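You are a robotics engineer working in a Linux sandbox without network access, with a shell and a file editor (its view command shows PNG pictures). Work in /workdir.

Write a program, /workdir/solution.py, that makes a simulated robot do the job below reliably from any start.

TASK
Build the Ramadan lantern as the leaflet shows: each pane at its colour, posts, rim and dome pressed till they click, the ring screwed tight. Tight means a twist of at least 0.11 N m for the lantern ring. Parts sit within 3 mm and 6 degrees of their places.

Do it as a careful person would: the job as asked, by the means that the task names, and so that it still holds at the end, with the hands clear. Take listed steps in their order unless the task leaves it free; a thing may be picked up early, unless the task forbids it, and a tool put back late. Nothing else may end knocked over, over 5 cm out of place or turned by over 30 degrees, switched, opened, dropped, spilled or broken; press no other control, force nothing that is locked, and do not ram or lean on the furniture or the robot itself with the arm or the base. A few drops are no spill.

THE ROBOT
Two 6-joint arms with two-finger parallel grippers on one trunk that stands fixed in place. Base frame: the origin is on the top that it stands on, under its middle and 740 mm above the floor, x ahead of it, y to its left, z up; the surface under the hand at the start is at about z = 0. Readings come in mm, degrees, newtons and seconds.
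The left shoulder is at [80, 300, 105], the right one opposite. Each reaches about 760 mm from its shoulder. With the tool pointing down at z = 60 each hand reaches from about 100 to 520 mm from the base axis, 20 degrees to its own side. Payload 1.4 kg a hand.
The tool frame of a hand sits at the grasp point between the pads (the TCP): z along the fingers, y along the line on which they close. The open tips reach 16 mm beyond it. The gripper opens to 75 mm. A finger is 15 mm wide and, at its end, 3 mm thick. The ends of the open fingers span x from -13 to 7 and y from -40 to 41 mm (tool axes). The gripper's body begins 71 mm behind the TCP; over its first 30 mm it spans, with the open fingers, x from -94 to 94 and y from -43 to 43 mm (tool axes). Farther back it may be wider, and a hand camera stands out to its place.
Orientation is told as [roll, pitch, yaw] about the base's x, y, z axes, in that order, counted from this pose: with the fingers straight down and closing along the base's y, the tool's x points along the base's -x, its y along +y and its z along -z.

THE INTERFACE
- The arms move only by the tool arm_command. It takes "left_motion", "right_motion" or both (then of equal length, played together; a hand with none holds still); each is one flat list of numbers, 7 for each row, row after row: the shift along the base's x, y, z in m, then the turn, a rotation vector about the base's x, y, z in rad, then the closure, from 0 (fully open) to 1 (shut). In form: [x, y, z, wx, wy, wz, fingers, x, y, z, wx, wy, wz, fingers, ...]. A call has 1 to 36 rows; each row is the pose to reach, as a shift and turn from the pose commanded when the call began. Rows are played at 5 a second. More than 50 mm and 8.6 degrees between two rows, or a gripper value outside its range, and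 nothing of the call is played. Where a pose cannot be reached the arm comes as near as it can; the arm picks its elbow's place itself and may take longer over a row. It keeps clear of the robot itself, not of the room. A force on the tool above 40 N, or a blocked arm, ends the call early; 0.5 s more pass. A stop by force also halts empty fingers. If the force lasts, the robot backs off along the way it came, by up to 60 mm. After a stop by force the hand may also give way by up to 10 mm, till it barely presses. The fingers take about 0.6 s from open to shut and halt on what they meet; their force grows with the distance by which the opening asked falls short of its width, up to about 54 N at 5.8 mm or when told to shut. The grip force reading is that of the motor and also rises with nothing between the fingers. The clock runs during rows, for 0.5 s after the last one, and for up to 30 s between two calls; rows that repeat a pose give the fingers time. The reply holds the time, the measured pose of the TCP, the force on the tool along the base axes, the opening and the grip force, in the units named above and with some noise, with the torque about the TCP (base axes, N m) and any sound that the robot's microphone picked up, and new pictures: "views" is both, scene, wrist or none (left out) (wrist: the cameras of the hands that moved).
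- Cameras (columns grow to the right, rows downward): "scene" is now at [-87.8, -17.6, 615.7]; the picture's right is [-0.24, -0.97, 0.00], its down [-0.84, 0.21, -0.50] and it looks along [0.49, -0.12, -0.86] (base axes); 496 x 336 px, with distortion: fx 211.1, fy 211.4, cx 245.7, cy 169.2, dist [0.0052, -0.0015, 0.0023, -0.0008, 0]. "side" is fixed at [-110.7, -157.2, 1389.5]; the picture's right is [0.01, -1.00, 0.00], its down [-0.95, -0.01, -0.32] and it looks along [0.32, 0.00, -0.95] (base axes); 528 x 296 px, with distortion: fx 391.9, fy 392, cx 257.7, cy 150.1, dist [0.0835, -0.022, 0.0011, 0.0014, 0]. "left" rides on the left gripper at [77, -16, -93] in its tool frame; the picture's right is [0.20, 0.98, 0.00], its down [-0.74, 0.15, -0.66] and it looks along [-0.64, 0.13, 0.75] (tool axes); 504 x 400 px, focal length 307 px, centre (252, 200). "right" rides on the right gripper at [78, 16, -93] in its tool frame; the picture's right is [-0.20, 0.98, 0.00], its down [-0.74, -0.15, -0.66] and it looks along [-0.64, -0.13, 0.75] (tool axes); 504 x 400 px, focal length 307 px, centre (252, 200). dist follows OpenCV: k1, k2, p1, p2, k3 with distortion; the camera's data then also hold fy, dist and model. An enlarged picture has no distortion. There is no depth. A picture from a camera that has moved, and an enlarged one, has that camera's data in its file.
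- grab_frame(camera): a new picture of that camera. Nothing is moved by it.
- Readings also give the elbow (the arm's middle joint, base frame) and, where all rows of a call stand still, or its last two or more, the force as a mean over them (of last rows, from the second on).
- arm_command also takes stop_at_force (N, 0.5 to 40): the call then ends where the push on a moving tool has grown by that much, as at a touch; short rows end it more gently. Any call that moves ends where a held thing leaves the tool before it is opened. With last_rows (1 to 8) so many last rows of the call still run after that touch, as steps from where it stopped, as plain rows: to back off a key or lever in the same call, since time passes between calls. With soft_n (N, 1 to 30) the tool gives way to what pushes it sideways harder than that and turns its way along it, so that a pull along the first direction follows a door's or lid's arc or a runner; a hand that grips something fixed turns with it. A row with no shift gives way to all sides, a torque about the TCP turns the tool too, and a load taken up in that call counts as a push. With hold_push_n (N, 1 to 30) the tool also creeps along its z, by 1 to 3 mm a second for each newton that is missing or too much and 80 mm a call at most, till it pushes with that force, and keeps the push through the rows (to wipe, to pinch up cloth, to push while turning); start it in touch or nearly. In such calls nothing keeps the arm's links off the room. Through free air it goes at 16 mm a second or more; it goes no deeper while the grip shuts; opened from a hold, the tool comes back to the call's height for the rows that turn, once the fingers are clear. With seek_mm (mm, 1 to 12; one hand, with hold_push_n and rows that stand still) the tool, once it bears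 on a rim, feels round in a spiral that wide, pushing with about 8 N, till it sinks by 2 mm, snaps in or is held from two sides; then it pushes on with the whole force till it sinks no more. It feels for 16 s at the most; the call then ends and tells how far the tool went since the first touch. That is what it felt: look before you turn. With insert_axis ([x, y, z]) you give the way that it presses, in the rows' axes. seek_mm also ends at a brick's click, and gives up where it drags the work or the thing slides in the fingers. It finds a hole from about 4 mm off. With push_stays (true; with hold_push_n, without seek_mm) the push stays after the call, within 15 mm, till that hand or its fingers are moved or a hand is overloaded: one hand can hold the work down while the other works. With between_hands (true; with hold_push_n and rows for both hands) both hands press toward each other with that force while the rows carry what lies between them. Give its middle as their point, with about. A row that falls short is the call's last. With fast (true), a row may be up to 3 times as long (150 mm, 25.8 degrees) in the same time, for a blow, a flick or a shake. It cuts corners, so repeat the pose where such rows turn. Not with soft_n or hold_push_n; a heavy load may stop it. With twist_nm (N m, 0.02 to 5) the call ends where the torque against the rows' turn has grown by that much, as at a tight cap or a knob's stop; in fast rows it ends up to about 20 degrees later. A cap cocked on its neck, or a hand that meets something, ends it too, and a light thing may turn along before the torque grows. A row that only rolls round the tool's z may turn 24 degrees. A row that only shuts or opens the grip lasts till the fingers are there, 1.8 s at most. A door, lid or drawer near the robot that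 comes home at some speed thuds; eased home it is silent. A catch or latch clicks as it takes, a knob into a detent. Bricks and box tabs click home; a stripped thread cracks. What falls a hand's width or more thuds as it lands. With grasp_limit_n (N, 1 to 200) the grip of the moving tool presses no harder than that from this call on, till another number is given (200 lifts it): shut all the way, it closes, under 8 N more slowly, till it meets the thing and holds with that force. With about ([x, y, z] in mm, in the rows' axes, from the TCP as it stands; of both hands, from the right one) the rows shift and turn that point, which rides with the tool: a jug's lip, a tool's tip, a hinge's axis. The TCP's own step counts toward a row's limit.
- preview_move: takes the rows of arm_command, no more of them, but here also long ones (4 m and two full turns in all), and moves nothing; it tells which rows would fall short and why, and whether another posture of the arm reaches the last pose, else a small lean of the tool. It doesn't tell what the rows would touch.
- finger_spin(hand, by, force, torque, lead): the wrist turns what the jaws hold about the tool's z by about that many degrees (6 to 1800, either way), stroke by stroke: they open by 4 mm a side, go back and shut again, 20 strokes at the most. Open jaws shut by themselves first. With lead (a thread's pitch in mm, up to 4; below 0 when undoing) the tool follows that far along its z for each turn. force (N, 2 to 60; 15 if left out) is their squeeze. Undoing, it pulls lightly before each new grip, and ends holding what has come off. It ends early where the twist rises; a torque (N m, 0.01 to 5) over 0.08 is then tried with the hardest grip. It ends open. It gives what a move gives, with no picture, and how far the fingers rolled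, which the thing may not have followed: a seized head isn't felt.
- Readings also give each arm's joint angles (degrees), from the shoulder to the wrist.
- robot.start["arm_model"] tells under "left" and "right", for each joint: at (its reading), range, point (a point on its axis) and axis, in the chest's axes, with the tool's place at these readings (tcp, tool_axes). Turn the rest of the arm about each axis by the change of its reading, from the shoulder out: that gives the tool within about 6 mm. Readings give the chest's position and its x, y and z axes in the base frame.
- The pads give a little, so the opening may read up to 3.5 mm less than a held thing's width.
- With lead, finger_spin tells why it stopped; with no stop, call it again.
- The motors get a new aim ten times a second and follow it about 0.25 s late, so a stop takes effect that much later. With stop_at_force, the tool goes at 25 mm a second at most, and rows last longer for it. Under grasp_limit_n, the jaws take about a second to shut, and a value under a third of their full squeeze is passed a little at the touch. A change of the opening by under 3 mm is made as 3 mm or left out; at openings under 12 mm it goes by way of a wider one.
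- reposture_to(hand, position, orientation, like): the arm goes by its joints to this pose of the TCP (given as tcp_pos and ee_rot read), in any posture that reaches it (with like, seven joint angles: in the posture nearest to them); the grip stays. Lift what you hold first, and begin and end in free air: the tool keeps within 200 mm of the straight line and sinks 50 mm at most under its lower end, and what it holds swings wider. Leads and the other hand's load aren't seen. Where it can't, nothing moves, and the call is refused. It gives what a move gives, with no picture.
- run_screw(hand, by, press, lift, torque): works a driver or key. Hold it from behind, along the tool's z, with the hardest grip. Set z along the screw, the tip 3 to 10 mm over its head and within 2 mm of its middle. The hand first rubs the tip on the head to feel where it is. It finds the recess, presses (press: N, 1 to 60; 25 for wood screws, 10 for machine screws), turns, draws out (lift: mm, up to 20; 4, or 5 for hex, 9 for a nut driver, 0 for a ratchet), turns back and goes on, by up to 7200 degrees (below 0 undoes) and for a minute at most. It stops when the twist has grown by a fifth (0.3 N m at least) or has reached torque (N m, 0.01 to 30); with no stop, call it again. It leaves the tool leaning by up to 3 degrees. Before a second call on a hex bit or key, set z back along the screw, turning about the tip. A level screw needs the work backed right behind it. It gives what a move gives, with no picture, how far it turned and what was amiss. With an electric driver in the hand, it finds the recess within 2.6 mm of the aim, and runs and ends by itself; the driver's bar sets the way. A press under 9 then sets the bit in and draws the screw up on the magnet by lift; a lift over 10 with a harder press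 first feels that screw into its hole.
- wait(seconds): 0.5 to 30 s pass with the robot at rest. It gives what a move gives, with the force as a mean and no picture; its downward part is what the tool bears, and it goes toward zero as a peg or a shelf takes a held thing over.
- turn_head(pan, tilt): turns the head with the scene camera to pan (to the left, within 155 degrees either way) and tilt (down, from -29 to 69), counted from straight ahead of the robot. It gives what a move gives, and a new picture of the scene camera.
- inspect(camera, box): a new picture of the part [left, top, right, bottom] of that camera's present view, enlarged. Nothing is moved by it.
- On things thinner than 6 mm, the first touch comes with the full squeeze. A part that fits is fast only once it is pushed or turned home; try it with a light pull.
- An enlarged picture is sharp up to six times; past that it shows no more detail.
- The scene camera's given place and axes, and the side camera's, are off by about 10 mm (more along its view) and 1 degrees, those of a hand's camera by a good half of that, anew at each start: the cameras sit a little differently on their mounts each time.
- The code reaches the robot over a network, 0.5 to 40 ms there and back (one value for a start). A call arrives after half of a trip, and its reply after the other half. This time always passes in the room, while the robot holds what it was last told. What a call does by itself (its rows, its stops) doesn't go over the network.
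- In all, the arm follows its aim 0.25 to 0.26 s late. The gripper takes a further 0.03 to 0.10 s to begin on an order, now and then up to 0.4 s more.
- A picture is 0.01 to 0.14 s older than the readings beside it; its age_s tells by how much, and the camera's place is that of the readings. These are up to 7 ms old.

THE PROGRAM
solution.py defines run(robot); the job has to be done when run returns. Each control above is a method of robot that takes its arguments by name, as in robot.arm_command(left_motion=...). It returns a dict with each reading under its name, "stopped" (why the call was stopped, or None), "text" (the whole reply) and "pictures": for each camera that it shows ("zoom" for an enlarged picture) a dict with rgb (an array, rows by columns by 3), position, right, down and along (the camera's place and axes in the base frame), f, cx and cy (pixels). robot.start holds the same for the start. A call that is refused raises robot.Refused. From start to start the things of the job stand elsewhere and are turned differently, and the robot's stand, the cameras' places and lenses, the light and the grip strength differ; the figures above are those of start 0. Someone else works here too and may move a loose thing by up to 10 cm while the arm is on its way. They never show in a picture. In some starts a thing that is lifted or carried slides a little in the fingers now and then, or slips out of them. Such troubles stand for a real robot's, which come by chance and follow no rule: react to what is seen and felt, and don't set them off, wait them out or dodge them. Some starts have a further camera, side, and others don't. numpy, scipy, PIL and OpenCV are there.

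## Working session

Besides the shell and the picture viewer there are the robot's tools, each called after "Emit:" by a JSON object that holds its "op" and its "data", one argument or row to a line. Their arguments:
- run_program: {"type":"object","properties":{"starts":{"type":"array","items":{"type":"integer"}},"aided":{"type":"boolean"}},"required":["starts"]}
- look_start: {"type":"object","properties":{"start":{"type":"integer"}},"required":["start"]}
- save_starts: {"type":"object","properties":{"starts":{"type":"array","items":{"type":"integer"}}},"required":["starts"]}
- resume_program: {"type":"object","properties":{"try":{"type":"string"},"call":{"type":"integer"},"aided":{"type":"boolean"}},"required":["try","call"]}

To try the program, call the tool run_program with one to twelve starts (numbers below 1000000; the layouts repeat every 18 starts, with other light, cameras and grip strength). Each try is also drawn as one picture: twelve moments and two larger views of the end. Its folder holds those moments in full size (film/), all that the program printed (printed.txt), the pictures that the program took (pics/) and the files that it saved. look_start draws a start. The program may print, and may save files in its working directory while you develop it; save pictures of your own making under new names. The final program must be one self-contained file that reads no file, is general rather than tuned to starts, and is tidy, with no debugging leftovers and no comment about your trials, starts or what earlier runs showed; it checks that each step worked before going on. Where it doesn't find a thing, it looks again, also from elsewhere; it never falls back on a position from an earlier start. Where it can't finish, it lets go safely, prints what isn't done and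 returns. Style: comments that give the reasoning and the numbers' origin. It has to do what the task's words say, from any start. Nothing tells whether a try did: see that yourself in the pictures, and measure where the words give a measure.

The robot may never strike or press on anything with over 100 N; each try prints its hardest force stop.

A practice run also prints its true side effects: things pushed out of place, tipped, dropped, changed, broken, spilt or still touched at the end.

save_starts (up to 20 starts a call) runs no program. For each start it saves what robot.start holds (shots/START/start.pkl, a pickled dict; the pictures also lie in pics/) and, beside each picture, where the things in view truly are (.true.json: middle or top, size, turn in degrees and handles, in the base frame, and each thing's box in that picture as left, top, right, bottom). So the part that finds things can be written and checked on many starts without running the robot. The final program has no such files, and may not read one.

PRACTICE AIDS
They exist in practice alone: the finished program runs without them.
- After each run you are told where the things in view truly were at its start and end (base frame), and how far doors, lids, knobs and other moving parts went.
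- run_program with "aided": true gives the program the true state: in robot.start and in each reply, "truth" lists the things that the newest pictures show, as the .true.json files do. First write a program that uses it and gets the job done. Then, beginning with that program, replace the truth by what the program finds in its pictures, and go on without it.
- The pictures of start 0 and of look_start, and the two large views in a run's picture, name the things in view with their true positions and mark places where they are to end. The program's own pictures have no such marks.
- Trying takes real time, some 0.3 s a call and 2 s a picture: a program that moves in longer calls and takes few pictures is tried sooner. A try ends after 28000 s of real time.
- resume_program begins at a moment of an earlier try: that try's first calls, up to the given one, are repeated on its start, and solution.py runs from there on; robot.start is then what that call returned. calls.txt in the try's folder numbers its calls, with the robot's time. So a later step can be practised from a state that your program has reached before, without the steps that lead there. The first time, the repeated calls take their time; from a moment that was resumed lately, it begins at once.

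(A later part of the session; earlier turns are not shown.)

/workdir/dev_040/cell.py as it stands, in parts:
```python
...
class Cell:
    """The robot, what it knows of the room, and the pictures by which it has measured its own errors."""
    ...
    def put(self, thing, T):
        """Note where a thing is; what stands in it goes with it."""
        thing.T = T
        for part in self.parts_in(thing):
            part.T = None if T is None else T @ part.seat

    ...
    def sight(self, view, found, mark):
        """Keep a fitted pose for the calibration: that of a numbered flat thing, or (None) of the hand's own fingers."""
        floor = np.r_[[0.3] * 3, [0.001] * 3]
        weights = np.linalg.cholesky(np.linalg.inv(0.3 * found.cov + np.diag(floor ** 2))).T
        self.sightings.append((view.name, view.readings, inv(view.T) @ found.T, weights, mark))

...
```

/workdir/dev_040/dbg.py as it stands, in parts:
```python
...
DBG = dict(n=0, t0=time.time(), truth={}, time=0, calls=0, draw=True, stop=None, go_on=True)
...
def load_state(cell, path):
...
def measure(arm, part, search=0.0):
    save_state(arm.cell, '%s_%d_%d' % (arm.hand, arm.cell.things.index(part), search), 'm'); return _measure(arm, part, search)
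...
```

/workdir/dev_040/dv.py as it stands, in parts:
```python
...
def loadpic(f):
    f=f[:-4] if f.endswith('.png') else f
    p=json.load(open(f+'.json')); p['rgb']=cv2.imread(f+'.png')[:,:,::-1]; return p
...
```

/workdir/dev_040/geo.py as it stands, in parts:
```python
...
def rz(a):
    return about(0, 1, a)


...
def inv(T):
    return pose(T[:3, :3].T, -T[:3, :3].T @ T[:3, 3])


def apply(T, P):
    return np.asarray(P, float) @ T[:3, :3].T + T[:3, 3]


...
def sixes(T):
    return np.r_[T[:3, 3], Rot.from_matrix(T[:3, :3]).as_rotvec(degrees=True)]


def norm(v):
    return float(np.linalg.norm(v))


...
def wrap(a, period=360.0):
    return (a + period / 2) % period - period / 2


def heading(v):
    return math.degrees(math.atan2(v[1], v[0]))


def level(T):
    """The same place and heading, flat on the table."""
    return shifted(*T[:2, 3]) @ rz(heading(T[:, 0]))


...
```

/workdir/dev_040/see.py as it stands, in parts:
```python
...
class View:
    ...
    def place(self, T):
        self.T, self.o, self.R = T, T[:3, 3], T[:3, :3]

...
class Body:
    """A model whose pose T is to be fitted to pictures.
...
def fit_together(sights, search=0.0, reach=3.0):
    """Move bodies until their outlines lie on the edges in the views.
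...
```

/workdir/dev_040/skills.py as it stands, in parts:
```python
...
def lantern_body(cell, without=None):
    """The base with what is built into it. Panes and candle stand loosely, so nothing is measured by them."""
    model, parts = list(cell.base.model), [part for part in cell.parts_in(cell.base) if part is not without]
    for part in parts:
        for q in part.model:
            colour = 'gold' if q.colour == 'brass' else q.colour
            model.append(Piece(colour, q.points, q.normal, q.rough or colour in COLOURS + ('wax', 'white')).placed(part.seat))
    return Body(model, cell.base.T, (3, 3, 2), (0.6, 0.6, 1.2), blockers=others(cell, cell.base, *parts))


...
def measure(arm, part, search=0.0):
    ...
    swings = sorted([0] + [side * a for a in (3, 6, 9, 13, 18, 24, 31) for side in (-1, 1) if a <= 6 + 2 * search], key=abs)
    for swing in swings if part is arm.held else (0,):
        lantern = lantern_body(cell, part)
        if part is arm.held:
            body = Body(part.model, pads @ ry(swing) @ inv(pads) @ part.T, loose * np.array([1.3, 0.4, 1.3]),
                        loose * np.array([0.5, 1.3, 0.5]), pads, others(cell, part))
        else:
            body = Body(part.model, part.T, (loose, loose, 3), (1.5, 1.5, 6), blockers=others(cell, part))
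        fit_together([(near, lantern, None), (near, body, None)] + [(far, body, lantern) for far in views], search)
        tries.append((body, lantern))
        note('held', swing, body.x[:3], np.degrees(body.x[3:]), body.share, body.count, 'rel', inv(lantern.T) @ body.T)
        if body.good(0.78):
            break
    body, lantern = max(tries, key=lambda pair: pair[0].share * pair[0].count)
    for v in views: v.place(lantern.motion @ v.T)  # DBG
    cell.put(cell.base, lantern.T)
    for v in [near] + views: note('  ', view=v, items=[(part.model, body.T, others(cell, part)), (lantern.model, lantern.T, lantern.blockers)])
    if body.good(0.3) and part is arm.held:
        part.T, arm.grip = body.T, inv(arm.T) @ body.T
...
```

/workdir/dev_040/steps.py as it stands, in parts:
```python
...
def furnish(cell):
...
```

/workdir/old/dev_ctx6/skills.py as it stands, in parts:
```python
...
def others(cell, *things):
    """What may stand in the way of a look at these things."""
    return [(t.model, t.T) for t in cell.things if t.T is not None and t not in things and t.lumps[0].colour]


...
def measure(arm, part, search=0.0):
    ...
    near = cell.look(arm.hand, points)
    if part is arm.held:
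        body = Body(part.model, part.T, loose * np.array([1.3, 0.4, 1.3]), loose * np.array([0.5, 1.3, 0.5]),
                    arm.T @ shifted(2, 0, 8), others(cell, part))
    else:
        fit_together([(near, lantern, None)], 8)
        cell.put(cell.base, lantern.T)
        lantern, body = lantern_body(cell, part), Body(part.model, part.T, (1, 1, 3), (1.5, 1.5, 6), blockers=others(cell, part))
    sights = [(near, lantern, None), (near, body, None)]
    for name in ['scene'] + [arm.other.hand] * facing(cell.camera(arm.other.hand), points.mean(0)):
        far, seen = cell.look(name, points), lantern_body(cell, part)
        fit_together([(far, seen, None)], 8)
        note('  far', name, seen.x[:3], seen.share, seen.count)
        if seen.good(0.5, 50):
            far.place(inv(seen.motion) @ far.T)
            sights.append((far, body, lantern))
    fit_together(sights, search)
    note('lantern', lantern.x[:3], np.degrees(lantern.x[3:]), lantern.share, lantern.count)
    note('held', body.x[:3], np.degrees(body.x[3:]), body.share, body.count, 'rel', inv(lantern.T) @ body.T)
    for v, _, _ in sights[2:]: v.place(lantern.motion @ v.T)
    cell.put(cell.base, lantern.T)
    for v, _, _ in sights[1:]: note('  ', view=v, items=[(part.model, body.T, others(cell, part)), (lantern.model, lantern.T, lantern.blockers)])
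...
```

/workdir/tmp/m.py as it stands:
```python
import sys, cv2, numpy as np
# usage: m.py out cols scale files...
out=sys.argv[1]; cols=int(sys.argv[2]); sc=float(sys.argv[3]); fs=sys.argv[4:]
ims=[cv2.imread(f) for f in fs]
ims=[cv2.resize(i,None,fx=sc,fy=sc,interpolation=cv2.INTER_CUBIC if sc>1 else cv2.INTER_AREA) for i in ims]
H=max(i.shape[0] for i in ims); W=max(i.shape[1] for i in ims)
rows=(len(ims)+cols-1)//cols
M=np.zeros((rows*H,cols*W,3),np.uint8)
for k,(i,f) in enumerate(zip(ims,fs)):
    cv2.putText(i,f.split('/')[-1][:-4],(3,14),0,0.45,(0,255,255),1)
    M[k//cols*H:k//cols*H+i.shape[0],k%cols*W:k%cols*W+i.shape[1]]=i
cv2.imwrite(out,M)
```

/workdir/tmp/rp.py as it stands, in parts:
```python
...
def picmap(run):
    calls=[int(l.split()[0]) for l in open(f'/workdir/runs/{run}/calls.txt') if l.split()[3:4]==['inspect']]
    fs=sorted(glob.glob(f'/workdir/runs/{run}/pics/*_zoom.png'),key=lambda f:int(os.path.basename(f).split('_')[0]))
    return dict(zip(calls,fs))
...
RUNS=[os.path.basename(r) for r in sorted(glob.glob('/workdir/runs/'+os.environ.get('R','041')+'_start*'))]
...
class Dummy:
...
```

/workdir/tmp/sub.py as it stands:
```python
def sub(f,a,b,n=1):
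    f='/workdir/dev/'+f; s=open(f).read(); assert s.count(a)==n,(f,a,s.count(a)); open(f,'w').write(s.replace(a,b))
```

```bash
cd /workdir && sed -n '832,918p' runs/041_start68/log.txt | grep -v '^c[0-9]* *#\|route\|  far' | cut -c1-170; awk '$1>=700 && $1<=730' runs/041_start68/truth.txt | python3 -c "
import sys
for l in sys.stdin:
    c,r=l.split(' ',1); t=eval(r); print(c,[(x[0],x[1],x[2]) for x in t if 'rim' in x[0] or 'base' in x[0]], sum('post' in x[0] for x in t))" | awk 'NR%3==0' | cut -c1-200
```

```text
c670 ===== set_part rim 0 914.20 
c671 see scene base [209.9 24.3 -0.8 0 0.2 -0.6] [0.6 0.1 -2.3 0.1 -0.3 -0.2] 0.59 165 #308@671
c672 see scene rim [341.9 323.5 -1.1 1.1 0.4 0.7] [1.6 -4.2 1.9 0.6 -0.4 0.6] 0.90 121 #309@672
c673 see scene dome [211.1 -317.9 0 0 0 -33.5] [0 0 0 0 0 -0.] 0.00 0 #310@673
c674 see scene crown [307.8 -519.4 0 0 0 -54.4] [0 0 0 0 0 0.] 0.00 0 #311@674
c675 see scene ring [314.5 -472.1 13.3 -102 0 13.1] [0 0 0 0 0 -0.] 0.00 0 #312@675
c675 grasp rim 33.89 left [1.1 -36 24.9 180 20 180.] [-2.2 -1 129.6 32.2 1.3 1.9] 
c677 see left rim [338.2 328.8 -1.5 0.9 0.8 0.5] [-2 1.1 1.4 0.4 0 0.4] 0.83 246 #313@677
c677 grasp rim 35.06 left [1.1 -36 24.9 180 20 180.] [-2.2 -1.5 129.7 32.6 1.8 2.2] 
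c679 see left rim [338.8 326.2 -1.7 0.8 0.8 0.2] [0.5 -2.6 -0.1 -0.1 -0 -0.3] 1.00 279 #314@679
c681 see left rim [338.8 326.1 -1.4 0.9 0.7 0.5] [0.02 -0.08 0.21 0.03 -0.01 0.28] 0.99 331 #315@681
c682 at grasp [0.14 -0.08 -0.32 0.1 0.1 -0.01] 
c683 closed 2.20 60.10 
c684 lifted 2.20 
c686 watch 46 105 [0.37 0.9 -0.24] 1.21 1.00 
c688 lantern [0.93 -0.27 1.09] [0.06 -0.12 0.21] 0.84 37 
c690 held 0 [0.29 0.19 0.] [-1.12 0.43 0.35] 0.83 440 rel [-0.3 1.2 139 0.9 0.2 -60.1] 
c692 lantern [-0.71 0.35 -0.16] [-0.09 -0.01 0.29] 0.87 41 
c694 held 0 [0 -0.01 0.02] [-0.01 -0.01 0.02] 0.86 483 rel [0.5 -1 130.9 0.5 0.4 -59.6] 
c696 hover 1.26 [-0.77 -0.88 1.21 -0.31 0.18 -0.52] 
c697 peck [0 0.] 4.90 [0.5 -0.8 -4.9 -0.1 -0.1 0.1] [1.1 -1 0.4] 
c698 press 4 False [0.96 -1.03 1.99 0.17 -0.65 0.22] [1.2 -1 6.9] 2.20 
c699 press 9 False [2.3 -0.5 2 0.3 -1.6 0.4] [0.9 -0.4 8.7] 2.20 
c704 watch 4 11 [0.18 -0.95 -0.25] 0.62 1.00 
c706 lantern [-0.83 1.27 -0.] [-0.05 0.01 0.43] 1.00 12 
c708 held 0 [-2.8 0.7 -3.2] [0.1 4.2 -0.3] 0.77 385 rel [-0.6 -1.2 120.8 1.9 4.1 -60.4] 
c712 lantern [0.59 -0.02 0.] [-0 -0.06 -0.08] 1.00 9 
c714 held 0 [-1.67 0.42 -0.77] [0.5 3.5 -0.2] 0.76 386 rel [-0.5 -4.7 120.2 3.2 5.5 -59.8] 
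c719 collar 4 False [0.1 0.3 -2 0.1 -1.1 0.] -1.96 [1 2.3 6.1] 75.10 
c720 collar 12 False [-1.2 0.4 -3 0.2 -1.8 -0.] -3.24 [1.3 1.6 15.1] 75.10 
c721 collar 19 False [-1.9 0.8 -3.9 0 -2.4 0.] -4.26 [0.7 2 20.1] 75.10 
c722 collar 25 False [-1.9 1.7 -4.2 -0.2 -2.6 0.] -4.58 [0.7 1.4 26.1] 75.10 
c723   TEXT ['heard: snap'] 
c723 collar 30 True [-1.5 1.7 1.2 -0.5 -2.3 0.1] 0.75 [1 1.1 29.5] 75.10 
c726 lantern [0.07 -0.4 -0.] [0.02 0.07 -0.12] 0.85 17 
c728 held 0 [2.8 -1.3 -3.4] [2.7 4.9 -0.3] 0.82 451 rel [-0.4 -7.5 113.6 2.3 4.4 -60.4] 
c728 LEFT rim [6.3 -4.1 -6.8 2.4 4.4 -0.5] 0.82 451 
c728 TROUBLE rim the rim is not seen in its place confirm:1794 < set_rim:2105 < set_part:2320 < guarded:2437 
c728 ===== set_part rim 1 995.80 
c729 see scene base [207.2 22.4 6.2 -4.3 0.3 -1.3] [-3.1 -0.9 -0.9 0.1 0 -1.3] 0.50 104 #331@729
c740 see scene rim [297.5 28.1 -3.2 0 0.2 59.2] [-8 -2 -3.2 0 0.2 0.3] 0.70 51 #332@740
c740 candidate rim 0.20 0.70 51 
c741 see scene rim [279.4 0.8 -0.5 -0.1 0.2 -0.8] [3.4 0.9 -0.5 -0.1 0.2 0.5] 0.26 22 #333@741
c741 candidate rim 0.19 0.26 22 
c742 see scene rim [368.3 -23.6 -0.4 0.1 -0.1 -0.5] [-0.1 -3.6 -0.4 0.1 -0.1 -7.7] 0.08 15 #334@742
c742 candidate rim 0.13 0.08 15 
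c743 see scene base [207 22.3 7.3 -4 0.5 -1.9] [-3.4 -1.1 0.1 0.4 0.3 -1.8] 0.29 126 #335@743
c752 see scene base [210.4 24.5 -3 -0.6 -0.3 179.6] [1.6 -0.5 -3 -0.6 -0.3 -0.7] 0.38 164 #336@752
c752 candidate base 0.32 0.38 164 
c753 see scene base [275.7 20.1 0.6 0.5 0.6 -60.4] [-0.3 -0.2 0.6 0.5 0.6 2.5] 0.14 63 #337@753
c753 candidate base 0.17 0.14 63 
c754 see scene base [208.6 -23.2 0.3 1.2 0.6 122.9] [0.39 -0.92 0.34 1.17 0.59 -0.38] 0.05 22 #338@754
c754 candidate base 0.13 0.05 22 
c757 see left base [210.6 23 0.4 0.3 -0 179.3] [1.4 -3 0.4 0.3 -0 1.] 0.32 189 #339@757
c757 candidate base 0.26 0.32 189 
c758 see left base [245.1 76.7 -3.9 -0.5 -0.6 64.6] [4.8 1 -3.9 -0.5 -0.6 -0.6] 0.10 59 #340@758
c758 candidate base 0.15 0.10 59 
c759 see left base [198.7 -43.4 -9 0.5 0.2 -35.] [0.9 -3.5 -9 0.5 0.2 -0.6] 0.07 31 #341@759
c759 candidate base 0.13 0.07 31 
c774 TROUBLE rim the base is nowhere to be seen locate:1379 < check_table:1851 < set_part:2319 < guarded:2437 
c774 ===== set_part rim 2 1056.50 
702 [('lantern base', [210.0, 31.0, 19.0], -58.0), ('lantern rim', [210.0, 31.0, 129.0], -178.0)] 6
705 [('lantern base', [210.0, 31.0, 19.0], -58.0), ('lantern rim', [210.0, 31.0, 129.0], -178.0)] 6
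708 [('lantern base', [210.0, 31.0, 19.0], -58.0), ('lantern rim', [210.0, 31.0, 129.0], -178.0)] 6
711 [('lantern base', [210.0, 31.0, 19.0], -58.0), ('lantern rim', [210.0, 31.0, 129.0], -178.0)] 6
714 [('lantern base', [210.0, 31.0, 19.0], -58.0), ('lantern rim', [210.0, 31.0, 129.0], -178.0)] 6
717 [('lantern base', [210.0, 31.0, 19.0], -58.0), ('lantern rim', [210.0, 31.0, 129.0], -178.0)] 6
720 [('lantern base', [210.0, 31.0, 19.0], -58.0), ('lantern rim', [210.0, 31.0, 129.0], -178.0)] 6
723 [('lantern base', [210.0, 31.0, 19.0], -58.0), ('lantern rim', [210.0, 31.0, 128.0], -178.0)] 6
726 [('lantern base', [210.0, 31.0, 19.0], -58.0), ('lantern rim', [210.0, 31.0, 128.0], -178.0)] 6
729 [('lantern base', [210.0, 31.0, 19.0], -58.0), ('lantern rim', [210.0, 31.0, 128.0], -178.0)] 6
```

View /workdir/runs/041_start68/film.png

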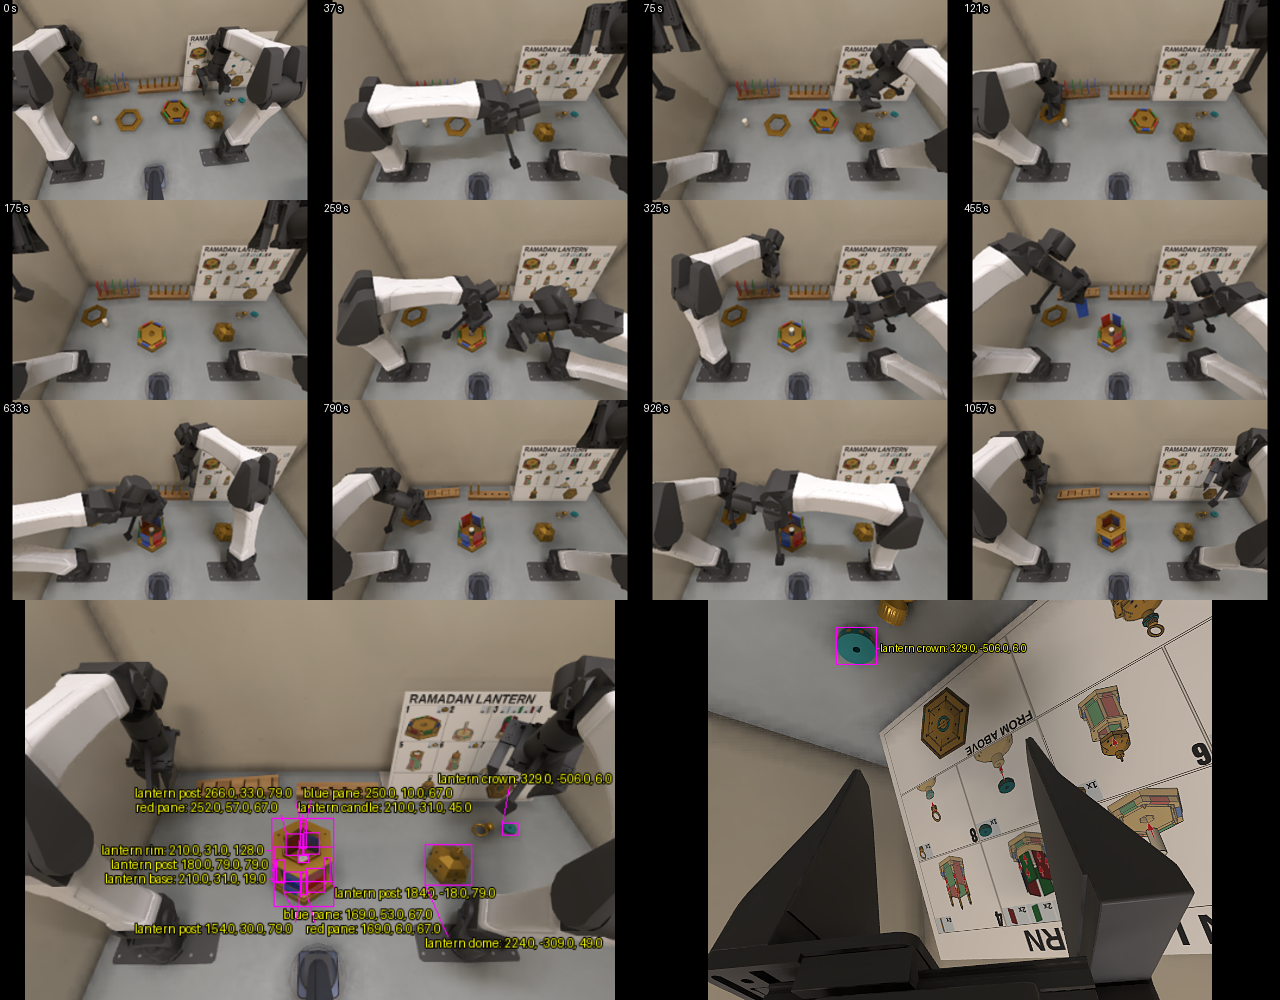

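```bash
cd /workdir && sed -n '866,897p' runs/041_start68/log.txt | grep '#\|far' | cut -c1-120; cd runs/041_start68; python3 ../../tmp/m.py /workdir/tmp/a.png 3 0.8 v322.jpg v323.jpg v324.jpg v328.jpg v329.jpg v330.jpg
```

```text
c707   far scene [-0.62 0.32 -0.63] 0.86 108 
c708   far left [-2.2 0.9 -0.1] 0.98 84 
c708    #322@706
c708    #323@707
c708    #324@708
c713   far scene [0 3.2 -0.1] 0.79 105 
c714   far left [-0.91 1.68 0.01] 0.96 85 
c714    #325@712
c714    #326@713
c714    #327@714
c727   far scene [-1.6 4.5 0.3] 0.70 97 
c728   far left [-1.58 1.57 0.12] 0.73 59 
c728    #328@726
c728    #329@727
c728    #330@728
c729 see scene base [207.2 22.4 6.2 -4.3 0.3 -1.3] [-3.1 -0.9 -0.9 0.1 0 -1.3] 0.50 104 #331@729
```

View /workdir/tmp/a.png

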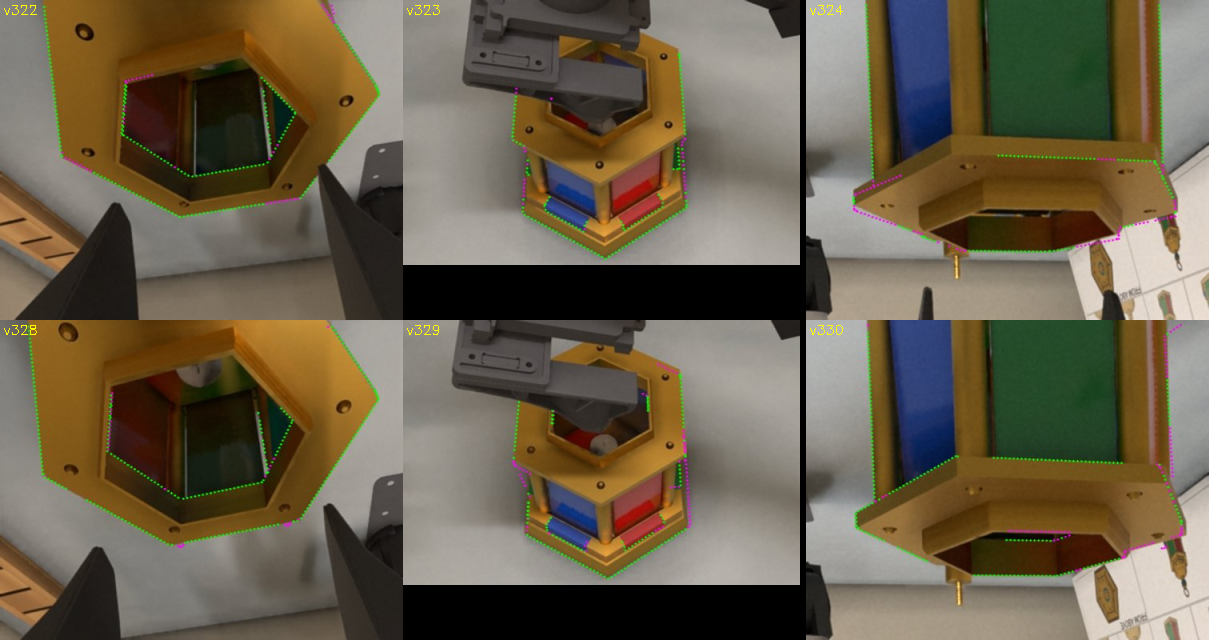

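```bash
cd /workdir && sed -n '/^class Body/,$p' dev/see.py
```

```text
class Body:
    """A model whose pose T is to be fitted to pictures.

    shift (mm) and tilt (degrees) tell how far the guess may be off, along and about the axes of frame. After the
    fit, shown tells how many of its outline points were in sight, count and share how many of them lie on true
    edges, and cov how sure the pose is."""

    def __init__(self, model, guess, shift, tilt, frame=None, blockers=()):
        self.model, self.guess, self.blockers = model, guess, blockers
        self.frame = guess if frame is None else frame
        self.sigma = np.concatenate([np.broadcast_to(shift, 3), np.radians(np.broadcast_to(tilt, 3))])
        self.middle = np.vstack([q.points for q in model]).mean(0)
        self.x, self.shown, self.count, self.share, self.cov = np.zeros(6), 0, 0, 0.0, None

    @property
    def motion(self):
        return self.frame @ pose(turn(self.x[3:]), self.x[:3]) @ inv(self.frame)

    @property
    def T(self):
        return small(sixes(self.motion @ self.guess))       # this keeps rounding from skewing the axes

    def rates(self, points, directions):
        """How far each of the six freedoms carries these points along these directions."""
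        d = directions @ self.frame[:3, :3]
        return np.c_[d, np.cross(apply(inv(self.frame), points) - self.x[:3], d)]

    def good(self, share=0.5, count=25):
        return self.share >= share and self.count >= count


def adjust(bodies, edges, width):
    """Least squares for the bodies' poses, in which edges much more than width mm off lose their say."""
    sigma = np.concatenate([b.sigma for b in bodies])
    for _ in range(4):
        H, g = np.diag(sigma ** -2.0), -np.concatenate([b.x for b in bodies]) / sigma ** 2
        for view, body, carrier, spots, n, target, weight in edges:
            eye = view.T if carrier is None else carrier.motion @ view.T
            P = apply(body.T, spots)
            d = apply(inv(eye), P)
            r = np.sum((target - view.c - view.f * d[:, :2] / d[:, 2:]) * n, 1)
            k = view.f / d[:, 2]
            dP = k[:, None] * np.c_[n, -np.sum(n * d[:, :2], 1) / d[:, 2]] @ eye[:3, :3].T
            J = np.hstack([b.rates(P, dP) * ((b is body) - (b is carrier)) for b in bodies])
            # Neighbouring points share their errors, so each counts as if it were good to 1.5 px only,
            # or to 0.4 mm where that is more: the models are no better.
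            w = weight / (1 + (r / np.maximum(0.6, width * k)) ** 2) ** 2 / np.maximum(1.5, 0.4 * k) ** 2
            H, g = H + J.T @ (J * w[:, None]), g + J.T @ (w * r)
        cov = np.linalg.inv(H)
        for i, (b, dx) in enumerate(zip(bodies, (cov @ g).reshape(-1, 6))):
            b.x = np.r_[b.x[:3] + dx[:3], Rot.from_matrix(turn(dx[3:]) @ turn(b.x[3:])).as_rotvec()]
            b.cov = cov[6 * i:6 * i + 6, 6 * i:6 * i + 6]


def fit_together(sights, search=0.0, reach=3.0):
    """Move bodies until their outlines lie on the edges in the views.

    Each sight is a view, a body seen in it, and None or another body that carries the view's camera along.
    search (mm) is how far to look for a body as a whole, reach (mm) how far for each edge."""
    bodies = list(dict.fromkeys(body for _, body, _ in sights))
    for part in (None,) * (search > 0) + (1.0, 1.0, 0.6, 0.35, 0.2, 0.0):
        edges, hits = [], {body: [] for body in bodies}
        for view, body, carrier in sights:
            T = body.T if carrier is None else inv(carrier.motion) @ body.T
            spots, n, colours = outline(view, body.model, T, body.blockers)
            if len(spots) < 6:
                continue
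            uv = view.project(apply(T, spots))
            k = view.f / max(view.depth(apply(T, body.middle)), 60.0)
            if part is None:
                move = best_shift(view, uv, n, colours, search * k, max(1.5, 0.6 * reach * k))
                edges.append((view, body, carrier, spots, n, uv + move, 0.2))
            else:
                off, clear = find_edges(view, uv, n, colours, max(3.0, reach * part * k))
                edges.append((view, body, carrier, spots, n, uv + off[:, None] * n, ramp(clear, 0.1, 0.35)))
                hits[body] += list((clear > 0.17) & (np.abs(off) < max(1.2, 0.4 * k)))
        adjust(bodies, edges, 1e3 if part is None else max(0.7 * reach * part, 0.25))
    for body in bodies:
        body.shown, body.count = len(hits[body]), int(np.sum(hits[body]))
        body.share = body.count / max(body.shown, 1)


def fit(views, model, guess, shift=10.0, tilt=3.0, search=0.0, frame=None, blockers=(), reach=3.0):
    body = Body(model, guess, shift, tilt, frame, blockers)
    fit_together([(view, body, None) for view in views], search, reach)
    return body
```

```bash
cd /workdir && grep -l "m\*\|m0\|'m'" tmp/*.py; sed -n 1,40p tmp/g1.py | cut -c1-220; grep -n "def level" -A4 dev/geo.py; ls runs/041_start68/m0* | wc -l; ls runs/041_start68/pics | sed -n '300,303p'
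```

```text
tmp/an5.py
tmp/b.py
tmp/bm.py
tmp/bv.py
tmp/c4.py
tmp/ov.py
exec(open('/workdir/tmp/rp.py').read())
def why(arm,q,opening,ignore):
    out={}
    for t in arm.cell.obstacles():
        if t not in ignore:
            out[t.name]=min(out.get(t.name,99),clearance(arm,q,opening,[o for o in arm.cell.obstacles() if o is not t],loaded=False,alone=True)[0])
    out['self/floor']=clearance(arm,q,opening,arm.cell.obstacles(),loaded=False,alone=True)[0]
    return [(k,round(v,1)) for k,v in sorted(out.items(),key=lambda kv:kv[1])[:3]]
def report(run,call,name):
    cell=cell_at(run,call); part=[p for p in in_order(cell) if name in p.name and p.holder is not cell.base][0]
    print('==',run,part.name,show(part.T),'base',show(cell.base.T),'place',apply(cell.base.T,part.place[:3,3]),[ (w.name,w.T[:2,3].round()) for w in cell.walls])
    for arm in cell.arms.values():
      for hold in [part.hold]+part.spare:
        P=((part.T@part.alike)[:,None]@hold.poses)
        take=ease_at(arm,P,hold.opening,[part]); g=ease_at(arm,(cell.base.T@part.place@part.alike)[:,None]@hold.poses,hold.opening,[part],15)
        print(arm.hand,'take',take.max(0).round(0),'goal',g.max(0).round(0))
        q=ik(arm.hand,P.reshape(-1,4,4)); m=arm.margin(q)
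        if (m>2).any():
            c=clearance(arm,q[m>2],hold.opening,[part],loaded=False,alone=True); k=np.argmax(c); print('    best room',c[k].round(1),q[m>2][k].round(),why(arm,q[m>2][k],hold.opening,[part]))
        else: print('    margin',m.max())
if __name__=='__main__':
    report('039_start43',580,'post'); report('039_start49',690,'post'); report('039_start36',580,'red pane'); report('039_start43',860,'ring')
95:def level(T):
96-    """The same place and heading, flat on the table."""
97-    return shifted(*T[:2, 3]) @ rz(heading(T[:, 0]))
98-
99-
68
303_zoom.png
305_zoom.json
305_zoom.png
310_zoom.json
```

```bash
cd /workdir && cat tmp/bm.py | cut -c1-260; cat tmp/rp.py | cut -c1-260
```

```text
# benchmark of measure() on run 039's pictures: bm.py name [runs]  -> error of (part middle - base) against the truth
exec(open('/workdir/tmp/rp.py').read())
NOTES=[]
def note(*a,**k): NOTES.append((a,k))
class Fake(Dummy):
    def inspect(self,camera,box): return {'pictures':{'zoom':loadpic(picmap(self.run)[self.queue[camera]])}}
def truth_at(run):
    out={}
    for l in open(f'/workdir/runs/{run}/truth.txt'):
        c,r=l.split(' ',1); out[int(c)]=r
    return out
def episodes(run,what):
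    ep=None; g=None
    for l in open(f'/workdir/runs/{run}/log.txt'):
        c=int(l.split()[0][1:]); w=l.split()[1:]
        if not w: continue
        if w[0] in('=====','LEFT'):
            if w[0]=='LEFT' and ep and ep['m']: ep['m'].pop()
            if ep and ep['m']: yield ep
            ep=None
        m=re.match(r'c\d+ grasp (.*) [\d.]+ (left|right) \[(.*?)\]',l)
        if m: g=(m[1],m[2],P6(m[3]))
        if w[:2]==['at','grasp']: off=np.array(re.search(r'\[(.*)\]',l)[1].split(),float)
        if w[0]=='lifted' and what in g[0]: ep=dict(call=c,name=g[0],hand=g[1],grip=small(off*[1,0,1,0,1,0])@inv(g[2]),width=float(w[1]),m=[])
        if ep and w[0]=='lantern': ep['m'].append({ep['hand']:c,'old':[]})
        if ep and w[0]=='far': ep['m'][-1][w[1]]=c
        if ep and w[0]=='held': ep['m'][-1]['old'].append(l)
def run_ep(run,ep,TR,limit=3,ims=None):
    cell=cell_at(run,ep['call']); cell.robot=Fake(); cell.robot.run=run
    for k in cell.lens: cell.lens[k]['rgb']=np.zeros((336,496,0) if k=='scene' else (400,504,0))
    arm=cell.arms[ep['hand']]
    cands=[p for p in in_order(cell) if ep['name'].split()[-1] in p.name and p.holder is not cell.base]
    part=[p for p in cands if p.name==ep['name']][0]; part.holder=None; arm.width=ep['width']; arm.hold(part,ep['grip']); res=[]; exec(os.environ.get('MOD',''),globals(),locals())
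    for k,m in enumerate(ep['m'][:limit]):
        cell.robot.queue=m; o=arm.other
        for a in (arm,o):
            a.lag=np.zeros(6); a.push=np.zeros(6)
            a.q=ik(a.hand,camT(loadpic(picmap(run)[m[a.hand]]))@inv(a.mount)) if a.hand in m else np.array([0,-22,62,80,0,0.])
        globals()['facing']=lambda *a: o.hand in m
        part.T=arm.T@arm.grip; NOTES.clear(); t=time.time()
        try: b=measure(arm,part,0 if k else 6)
        except Trouble as e: res.append(str(e)); continue
        T=eval(TR[m[arm.hand]]); base=[x for x in T if 'base' in x[0]]; mine=apply(rz(heading(cell.base.T[:,0]))@inv(cell.base.T)@b.T,part.middle)
        near=[(norm(np.array(x[1])-base[0][1]+19*Z-mine),x) for x in T if ep['name'].split()[-1] in x[0]] if base else []
        if near and min(near)[0]<25:
            x=min(near)[1]; e=mine-(np.array(x[1])-base[0][1]+19*Z); dy=wrap(heading(b.T[:,0])-x[2],180) if 'pane' in ep['name'] else 0
        else: e,dy=np.full(3,np.nan),0
        res.append((m[arm.hand],e,dy,b.share,b.count,time.time()-t))
        if ims is not None:
            for a,kw in NOTES:
                if 'view' in kw and len(kw['items'])==2:
                    v=kw['view']; im=draw(v,[kw['items'][0][:2]],kw['items'][0][2]); v.raw=im[:,:,::-1]; im=draw(v,[kw['items'][1][:2]],kw['items'][1][2],gain=1); cv2.putText(im,'%s %d'%(run[-2:],m[arm.hand]),(3,14),0,.5,(0,255,255)); ims.append(im)
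    return res
if __name__=='__main__':
    what=sys.argv[1]; runs=[r for r in RUNS if len(sys.argv)<3 or r[-2:] in sys.argv[2].split(',')]; E=[]
    for run in runs:
        TR=truth_at(run)
        for ep in episodes(run,what):
            res=run_ep(run,ep,TR); res=[r for r in res if not isinstance(r,str)]
            if not res: continue
            r=res[-1]; E.append(np.r_[r[1],r[2],r[3],r[5]])
            if not(norm(r[1][:2])<2.4 and abs(r[1][2])<3.3 and abs(r[2])<3.2 and r[3]>0.6): print(run[-2:],ep['name'],'c%d %s %.0f'%(r[0],r[1].round(1),r[2]),np.array([r[3] for r in res]),flush=True)
    E=np.array(E); print(what,len(E),'rms',np.sqrt(np.nanmean(E[:,:4]**2,0)),'mean',np.nanmean(E,0),'share p10',np.percentile(E[:,4],10))
# offline replay of old runs' pictures
exec(open('/workdir/dev/dv.py').read())
import re
def states(run): return sorted(glob.glob(f'/workdir/runs/{run}/s0*.pkl')+glob.glob(f'/workdir/runs/{run}/s1*.pkl'))
def state_before(run,call): return pickle.load(open([s for s in states(run) if int(os.path.basename(s)[1:5])<=call][-1],'rb'))
@functools.lru_cache(None)
def picmap(run):
    calls=[int(l.split()[0]) for l in open(f'/workdir/runs/{run}/calls.txt') if l.split()[3:4]==['inspect']]
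    fs=sorted(glob.glob(f'/workdir/runs/{run}/pics/*_zoom.png'),key=lambda f:int(os.path.basename(f).split('_')[0]))
    return dict(zip(calls,fs))
def view_at(run,call,name):
    p=loadpic(picmap(run)[call]); st=state_before(run,call)
    if name=='scene': T=camT(p)@small(st['cell']['head_error']); bl=[]
    else:
        a=st['arms'][name]; q=ik(name,camT(p)@inv(a['mount'])); j=q+misreading(a['errors'],0,weight_torques(name,q))
        T=fk(name,j)@a['mount']@small(a['errors'][18:]); bl=arm_blockers(name,j,33)[-1:]
    v=View(p,T,bl); v.raw=p['rgb']; v.name=name; return v
def P6(s):
    x=np.array(s.split(),float); return pose(Rot.from_euler('xyz',x[3:],degrees=True).as_matrix(),x[:3])
def sees(run,what):
    for l in open(f'/workdir/runs/{run}/log.txt'):
        m=re.match(r'c(\d+) see (\w+) '+what+r' \[(.*?)\] \[.*?\] ([\d.]+) (\d+) #(\d+)@(\d+)',l)
        if m: yield int(m[7]),m[2],P6(m[3]),float(m[4]),int(m[5])
RUNS=[os.path.basename(r) for r in sorted(glob.glob('/workdir/runs/'+os.environ.get('R','041')+'_start*'))]
_d=open('/workdir/dev/dbg.py').read(); DBG={}
exec(_d[_d.index('def load_state'):_d.index('class Enough')])
def note(*a,**k): pass
class Dummy:
    start=pickle.load(open('/workdir/shots/0/start.pkl','rb')); Refused=KeyError
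def cell_at(run,call):
    cell=Cell(Dummy()); furnish(cell); load_state(cell,[s for s in states(run) if int(os.path.basename(s)[1:5])<=call][-1]); return cell
def part_named(cell,name): return [t for t in cell.things if name in t.name][0]
```

```bash
cd /workdir && cp -r dev dev_041 2>/dev/null; grep -n "def sixes" -B1 -A8 dev/geo.py; grep -n "def small" -A5 dev/geo.py; grep -n "def place" -B1 -A4 dev/see.py; grep -n "\.place(" dev/*.py | grep -v "^dev/t\|^dev/x" | cut -c1-120
cat > tmp/bm2.py <<'E'
# replay of measure() from the m-states: bm2.py run what -> error of (part middle - base) against the truth
exec(open('/workdir/tmp/rp.py').read())
NOTES=[]
def note(*a,**k): NOTES.append((a,k))
class Fake(Dummy):
    def inspect(self,camera,box):
        self.c+=1; return {'pictures':{'zoom':loadpic(picmap(self.run)[self.c])}}
def truth_at(run):
    return {int(l.split(' ',1)[0]):l.split(' ',1)[1] for l in open(f'/workdir/runs/{run}/truth.txt')}
def replay(run,f,TR,base=None,ims=None):
    cell=Cell(Dummy()); furnish(cell); load_state(cell,f); c,hand,ix,search=os.path.basename(f)[1:-4].split('_'); c=int(c)
    for k in cell.lens: cell.lens[k]['rgb']=np.zeros((336,496,0) if k=='scene' else (400,504,0))
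    cell.robot=Fake(); cell.robot.run=run; cell.robot.c=c; arm=cell.arms[hand]; part=cell.things[int(ix)]
    if base is not None:
        if part is not arm.held: part.T=base@inv(cell.base.T)@part.T
        cell.put(cell.base,base)
    t=time.time(); NOTES.clear()
    try: b=measure(arm,part,float(search))
    except (Trouble,KeyError) as e: return cell,None
    T=eval(TR[max(k for k in TR if k<=c+2)]); B=[x for x in T if 'base' in x[0]]; mine=apply(rz(heading(cell.base.T[:,0]))@inv(cell.base.T)@b.T,part.middle)
    e=np.full(3,np.nan)
    if B:
        near=[(norm(v-mine),tuple(v)) for v in [apply(rz(wrap(heading(cell.base.T[:,0])-B[0][2],60)),np.array(x[1])-B[0][1])+19*Z for x in T if part.name.split()[-1] in x[0]]]
        if near and min(near)[0]<25: e=mine-min(near)[1]
    tilt=np.degrees(np.arccos(min(1,cell.base.T[2,2])))
    return cell,(c,e,b.share,tilt,cell.base.T[2,3],time.time()-t,part is arm.held)
if __name__=='__main__':
    what=sys.argv[1]; step=int(sys.argv[2]); E=[]
    for run in RUNS:
        if len(sys.argv)>3 and run[-2:] not in sys.argv[3].split(','): continue
        fs=sorted(glob.glob(f'/workdir/runs/{run}/m[01]*.pkl'))
        if not fs: continue
        TR=truth_at(run); lo,hi={'candle':(2,2),'pane':(3,8),'post':(9,14),'rim':(15,15),'dome':(16,16),'crown':(17,17),'ring':(18,18)}[what]
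        fs=[f for f in fs if lo<=int(f.split('_')[-2])<=hi][::step]; base=None
        for f in fs:
            cell,r=replay(run,f,TR,base)
            if os.environ.get('CHAIN'): base=cell.base.T
            if r is None: print(run[-2:],f[-22:],'fail'); continue
            E.append(np.r_[r[1],r[2:6]])
            if os.environ.get('ALL') or not(norm(r[1][:2])<2.6 and abs(r[1][2])<3.5) and not np.isnan(r[1][0]): print(run[-2:],'c%d %s sh %.2f tilt %.1f z %.1f'%(r[0],r[1].round(1),*r[2:5]),'held'*r[6],flush=True)
    E=np.array(E); print(what,len(E),'rms',np.sqrt(np.nanmean(E[:,:3]**2,0)).round(2),'mean',np.nanmean(E,0).round(2))
E
export OMP_NUM_THREADS=1 OPENBLAS_NUM_THREADS=1; (time python3 tmp/bm2.py post 3 > tmp/o1.txt 2>&1) 2>&1 | grep real & python3 tmp/bm2.py rim 1 > tmp/o2.txt 2>&1; wait; tail -22 tmp/o1.txt; tail -12 tmp/o2.txt
```

```text
74-
75:def sixes(T):
76-    return np.r_[T[:3, 3], Rot.from_matrix(T[:3, :3]).as_rotvec(degrees=True)]
77-
78-
79-def norm(v):
80-    return float(np.linalg.norm(v))
81-
82-
83-def unit(v):
70:def small(x):
71-    """The pose of a shift (mm) and a rotation vector (degrees)."""
72-    return pose(turn(np.radians(x[3:6])), x[:3])
73-
74-
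75-def sixes(T):
23-
24:    def placed(self, T):
25-        normal = None if self.normal is None else T[:3, :3] @ self.normal
26-        return Piece(self.colour, apply(T, self.points), normal, self.rough)
27-
28-    @functools.cached_property
--
112-
113:    def place(self, T):
114-        self.T, self.o, self.R = T, T[:3, 3], T[:3, :3]
115-
116-    def map(self, colour):
117-        if colour not in self.maps:
dev/see.py:98:        self.place(T)
dev/skills.py:211:            far.place(inv(seen.motion) @ far.T)
dev/skills.py:232:    for v in views: v.place(lantern.motion @ v.T)  # DBG
real	1m17.761s
64 c661 [-5.2  0.8  1. ] sh 0.60 tilt 1.6 z -2.7 held
64 c682 [-6.9  1.9  5.6] sh 0.67 tilt 2.6 z -3.4 held
64 c702 [-9.8  0.6  7.9] sh 0.69 tilt 2.9 z -5.8 held
64 c722 [-2.9  4.6  1.5] sh 0.66 tilt 2.2 z 0.6 held
64 c811 [ 5.7 -2.2 -0.1] sh 0.78 tilt 0.8 z 0.5 held
65 c567 [-1.1  0.4  4.5] sh 0.87 tilt 0.2 z -2.1 held
66 c381 [ 2.4 -0.4 -4.3] sh 0.90 tilt 0.1 z 3.3 held
66 c566 [ 2.7 -1.5 -2. ] sh 0.89 tilt 0.3 z -0.9 held
66 c598 [ 2.9 -1.6 -1.9] sh 0.91 tilt 0.2 z 2.1 held
67 c560 [-0.7  2.9  0.6] sh 0.83 tilt 0.2 z -1.6 held
67 c649 [ 3.3 -1.6  0.6] sh 0.98 tilt 0.3 z -1.0 held
67 c663 [ 6.  -2.3  0.4] sh 0.98 tilt 0.6 z -5.7 held
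67 c678 [ 8.1 -4.  -1. ] sh 1.00 tilt 0.5 z -2.4 held
67 c691 [11.4 -5.9 -2.5] sh 0.98 tilt 0.2 z -1.0 held
67 c718 [ 5.3 -0.9 -0.6] sh 0.84 tilt 0.6 z -0.2 held
67 c732 [ 4.1 -1.4  1.4] sh 0.95 tilt 0.4 z -0.3 held
67 c750 [ 8.  -1.5  0.6] sh 1.00 tilt 0.4 z -0.7 held
67 c768 [13.5 -2.7 -0.8] sh 0.85 tilt 0.4 z -0.6 held
67 c787 [12.8 -2.1 -0.5] sh 0.84 tilt 0.4 z -0.6 held
67 c806 [13.8 -2.3 -1.4] sh 0.86 tilt 0.4 z -0.6 held
67 c831 [ 1.9 -1.8  0.6] sh 0.84 tilt 0.3 z -0.7 held
post 96 rms [3.52 1.42 1.67] mean [ 0.78 -0.39 -0.19  0.85  0.57 -0.14  0.79]
65 c863 [-1.  -0.9 10.5] sh 0.78 tilt 0.9 z -9.1 
65 c869 [-0.3 -0.5 10.1] sh 0.81 tilt 1.1 z -8.9 
66 c697 [-1.  -2.4 -1.4] sh 0.86 tilt 2.2 z 2.7 
66 c702 [-0.9 -3.4 -0. ] sh 0.89 tilt 2.6 z 1.9 
66 c715 [-0.5 -4.2 -1. ] sh 0.82 tilt 2.7 z 1.2 
68 c711 [-0.6 -5.6 -0.8] sh 0.76 tilt 5.1 z 4.1 
68 c725 [-0.3 -8.2 -6.4] sh 0.82 tilt 4.5 z 7.0 
rim 32 rms [0.76 2.18 2.98] mean [-0.08 -1.02  0.76  0.82  1.05 -0.72  0.8 ]
```

```bash
cd /workdir && cat > tmp/p1.py <<'E'
import sys; sys.path.insert(0,'tmp')
from sub import sub
sub('see.py','''    def rates(self, points, directions):''','''    def begin_at(self, T):
        """Start the fit from this pose, while the guess stays what the result is drawn to."""
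        self.x = sixes(inv(self.frame) @ T @ inv(self.guess) @ self.frame) * np.r_[1, 1, 1, np.radians([1, 1, 1])]
        return self

    def rates(self, points, directions):''')
sub('see.py','''    bodies = list(dict.fromkeys(body for _, body, _ in sights))''','''    bodies = list(dict.fromkeys(body for sight in sights for body in sight[1:] if body))''')
sub('skills.py','''    return Body(model, cell.base.T, (3, 3, 2), (0.6, 0.6, 1.2), blockers=others(cell, cell.base, *parts))''',
'''    return Body(model, level(cell.base.T), (3, 3, 2), (0.6, 0.6, 1.2), blockers=others(cell, cell.base, *parts)).begin_at(cell.base.T)''')
sub('skills.py','''            far.place(inv(seen.motion) @ far.T)
            views.append(far)''','''            views.append((far, seen.T))''')
sub('skills.py','''        fit_together([(near, lantern, None), (near, body, None)] + [(far, body, lantern) for far in views], search)
''','''        sights = [(near, lantern, None), (near, body, None)]
        for far, seen in views:     # the other cameras' places are fitted too, as far as what they see tells them
            mount = Body(lantern.model, lantern.T, 4, 0.8).begin_at(lantern.T @ inv(seen) @ lantern.T)
            sights += [(far, lantern, mount), (far, body, mount)]
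        fit_together(sights, search)
''')
sub('skills.py','''        tries.append((body, lantern))''','''        tries.append((body, lantern))
        body.sights = sights  # DBG''')
sub('skills.py','''    for v in views: v.place(lantern.motion @ v.T)  # DBG
''','''    views = [v for v, _, m in body.sights[2::2] if not v.place(m.motion @ v.T)]  # DBG
''')
E
python3 tmp/p1.py; ./b.sh; export OMP_NUM_THREADS=1 OPENBLAS_NUM_THREADS=1; python3 tmp/bm2.py post 3 > tmp/o1.txt 2>&1 & (python3 tmp/bm2.py rim 1 > tmp/o2.txt 2>&1;  CHAIN=1 python3 tmp/bm2.py rim 1 > tmp/o3.txt 2>&1); wait; tail -22 tmp/o1.txt; tail -12 tmp/o2.txt; tail -8 tmp/o3.txt
```

```text
56 c489 [-0.2 -3.2 -0.5] sh 0.81 tilt 0.9 z -1.9 held
64 c642 [-0.2  2.8 -1. ] sh 0.58 tilt 0.3 z -0.6 held
64 c682 [-3.   0.   0.2] sh 0.64 tilt 0.3 z -0.5 held
64 c811 [ 6.  -2.4 -0.1] sh 0.79 tilt 0.6 z 0.4 held
65 c567 [-0.7 -0.1  4.1] sh 0.79 tilt 0.1 z -1.5 held
65 c752 [-5.8  6.5 -2.8] sh 0.57 tilt 0.6 z 0.4 held
66 c598 [ 3.1 -1.5 -1.4] sh 0.91 tilt 0.1 z 1.6 held
67 c649 [ 3.4 -1.7  0.5] sh 0.98 tilt 0.1 z -0.8 held
67 c663 [ 6.6 -2.2  0.2] sh 1.00 tilt 0.2 z -5.0 held
67 c678 [ 8.7 -3.8 -0.8] sh 1.00 tilt 0.1 z -2.1 held
67 c691 [11.6 -5.8 -2.4] sh 0.98 tilt 0.1 z -0.8 held
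67 c718 [ 6.8 -1.2 -3.4] sh 0.80 tilt 0.4 z -0.3 held
67 c732 [ 4.7 -1.2  2.2] sh 0.85 tilt 0.1 z -0.6 held
67 c750 [ 8.5 -1.3  1.3] sh 0.86 tilt 0.1 z -1.0 held
67 c768 [14.2 -2.5 -0.5] sh 0.79 tilt 0.1 z -0.9 held
67 c787 [12.4 -2.3 -0.1] sh 0.84 tilt 0.1 z -0.6 held
67 c806 [14.2 -2.2 -1.1] sh 0.81 tilt 0.1 z -0.5 held
68 c643 [ 2.6  0.2 -0.8] sh 0.78 tilt 0.5 z 5.3 held
post 96 rms [3.41 1.46 1.3 ] mean [ 1.06 -0.3  -0.41  0.84  0.3   0.07  1.2 ]
65 c845 [ 1.3  1.  -5.6] sh 0.69 tilt 0.5 z -4.0 held
65 c849 [ 2.   1.5 -4.3] sh 0.75 tilt 0.4 z -3.4 held
65 c881 [ 1.9  0.1 -6.2] sh 0.41 tilt 0.1 z -0.8 
rim 32 rms [0.76 0.7  2.12] mean [ 0.27  0.07  0.38  0.84  0.28 -0.32  1.08]
65 c845 [ 1.3  1.1 -5.5] sh 0.68 tilt 0.5 z -4.0 held
65 c849 [ 2.   1.6 -4.3] sh 0.76 tilt 0.4 z -3.5 held
rim 32 rms [0.68 0.75 1.79] mean [ 0.25  0.06  0.57  0.86  0.28 -0.25  1.14]
```

```bash
cd /workdir && grep -n "^c6[45][0-9] \|^c66[0-9] \|^c69[0-5] " runs/041_start67/log.txt | grep -v "route" | cut -c1-150 | awk 'NR<=14 || /c69/'
```

```text
785:c640 hover 1.50 [0.17 0.08 1.89 -0.12 -0.21 0.09] 
786:c641 peck [0 0.] -0.77 [5.5 -2.4 1 -0.3 -1 -0.2] [-1 -0.2 4.8] 
787:c642 rub 1.60 -1.25 [6.4 -1.2 0.3 -0.2 -1.1 0.] [-0.2 -1.2 5.2] 
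788:c643 rub 3.20 -0.20 [6.9 -0.7 0.2 -0.4 -1.3 0.2] [-0.3 -0.5 2.3] 
789:c646 lantern [-0.06 0.59 -0.34] [-0.07 0.11 0.02] 0.84 54 
790:c647   far scene [1.87 -0.79 0.23] 0.80 150 
791:c647 held 0 [0.15 -0.02 0.01] [-0.83 1.26 0.78] 1.00 56 rel [-59.3 -1.9 38.9 1.2 1.1 89.5] 
792:c647    #288@646
793:c647    #289@647
794:c649 hover 4.08 [-2.7 1.7 -1.2 0.4 0.6 0.] 
795:c650 lantern [0.05 -0.37 -0.12] [0.03 -0 0.05] 0.88 57 
796:c651   far scene [1.71 -0.36 0.37] 0.78 147 
797:c651 held 0 [-0.3 -0.05 -0.03] [-0.1 0.11 0.1] 0.98 55 rel [-58.4 -2.2 39.6 0.5 0.8 89.8] 
798:c651    #290@650
854:c691 hover 4.57 [-1.46 0.78 -0.16 -0.06 0.12 0.11] 
855:c692 lantern [0.67 -0.16 0.72] [0.05 -0.05 -0.07] 0.85 50 
856:c693   far scene [1.49 -0.39 0.1] 0.77 146 
857:c693 held 0 [-0.01 -0.04 0.04] [-0.03 0.07 0.03] 0.98 52 rel [-59.5 1 39.5 0.1 0.2 90.1] 
858:c693    #308@692
859:c693    #309@693
860:c695 hover 2.61 [2.4 1.9 0.5 -0.1 -0.2 0.5] 
```

```bash
cd /workdir/runs/041_start67; python3 ../../tmp/m.py /workdir/tmp/a.png 2 0.9 v288.jpg v289.jpg v308.jpg v309.jpg; grep "watch" log.txt | tail -6
```

```text
c519 watch 1 12 [0.83 0.44 -0.34] 1.67 1.00 
c555 watch 134 140 [0.47 0.78 -0.42] 0.72 1.00 
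c594 watch 0 92 [0.32 -0.03 -0.95] 1.17 1.00 
c630 watch 0 124 [0.47 0.06 -0.88] 1.17 0.25 
c717 watch 78 127 [-0.3 0.89 -0.34] 1.08 0.33 
c826 watch 48 155 [-0.39 0.82 -0.41] 1.40 1.00 
```

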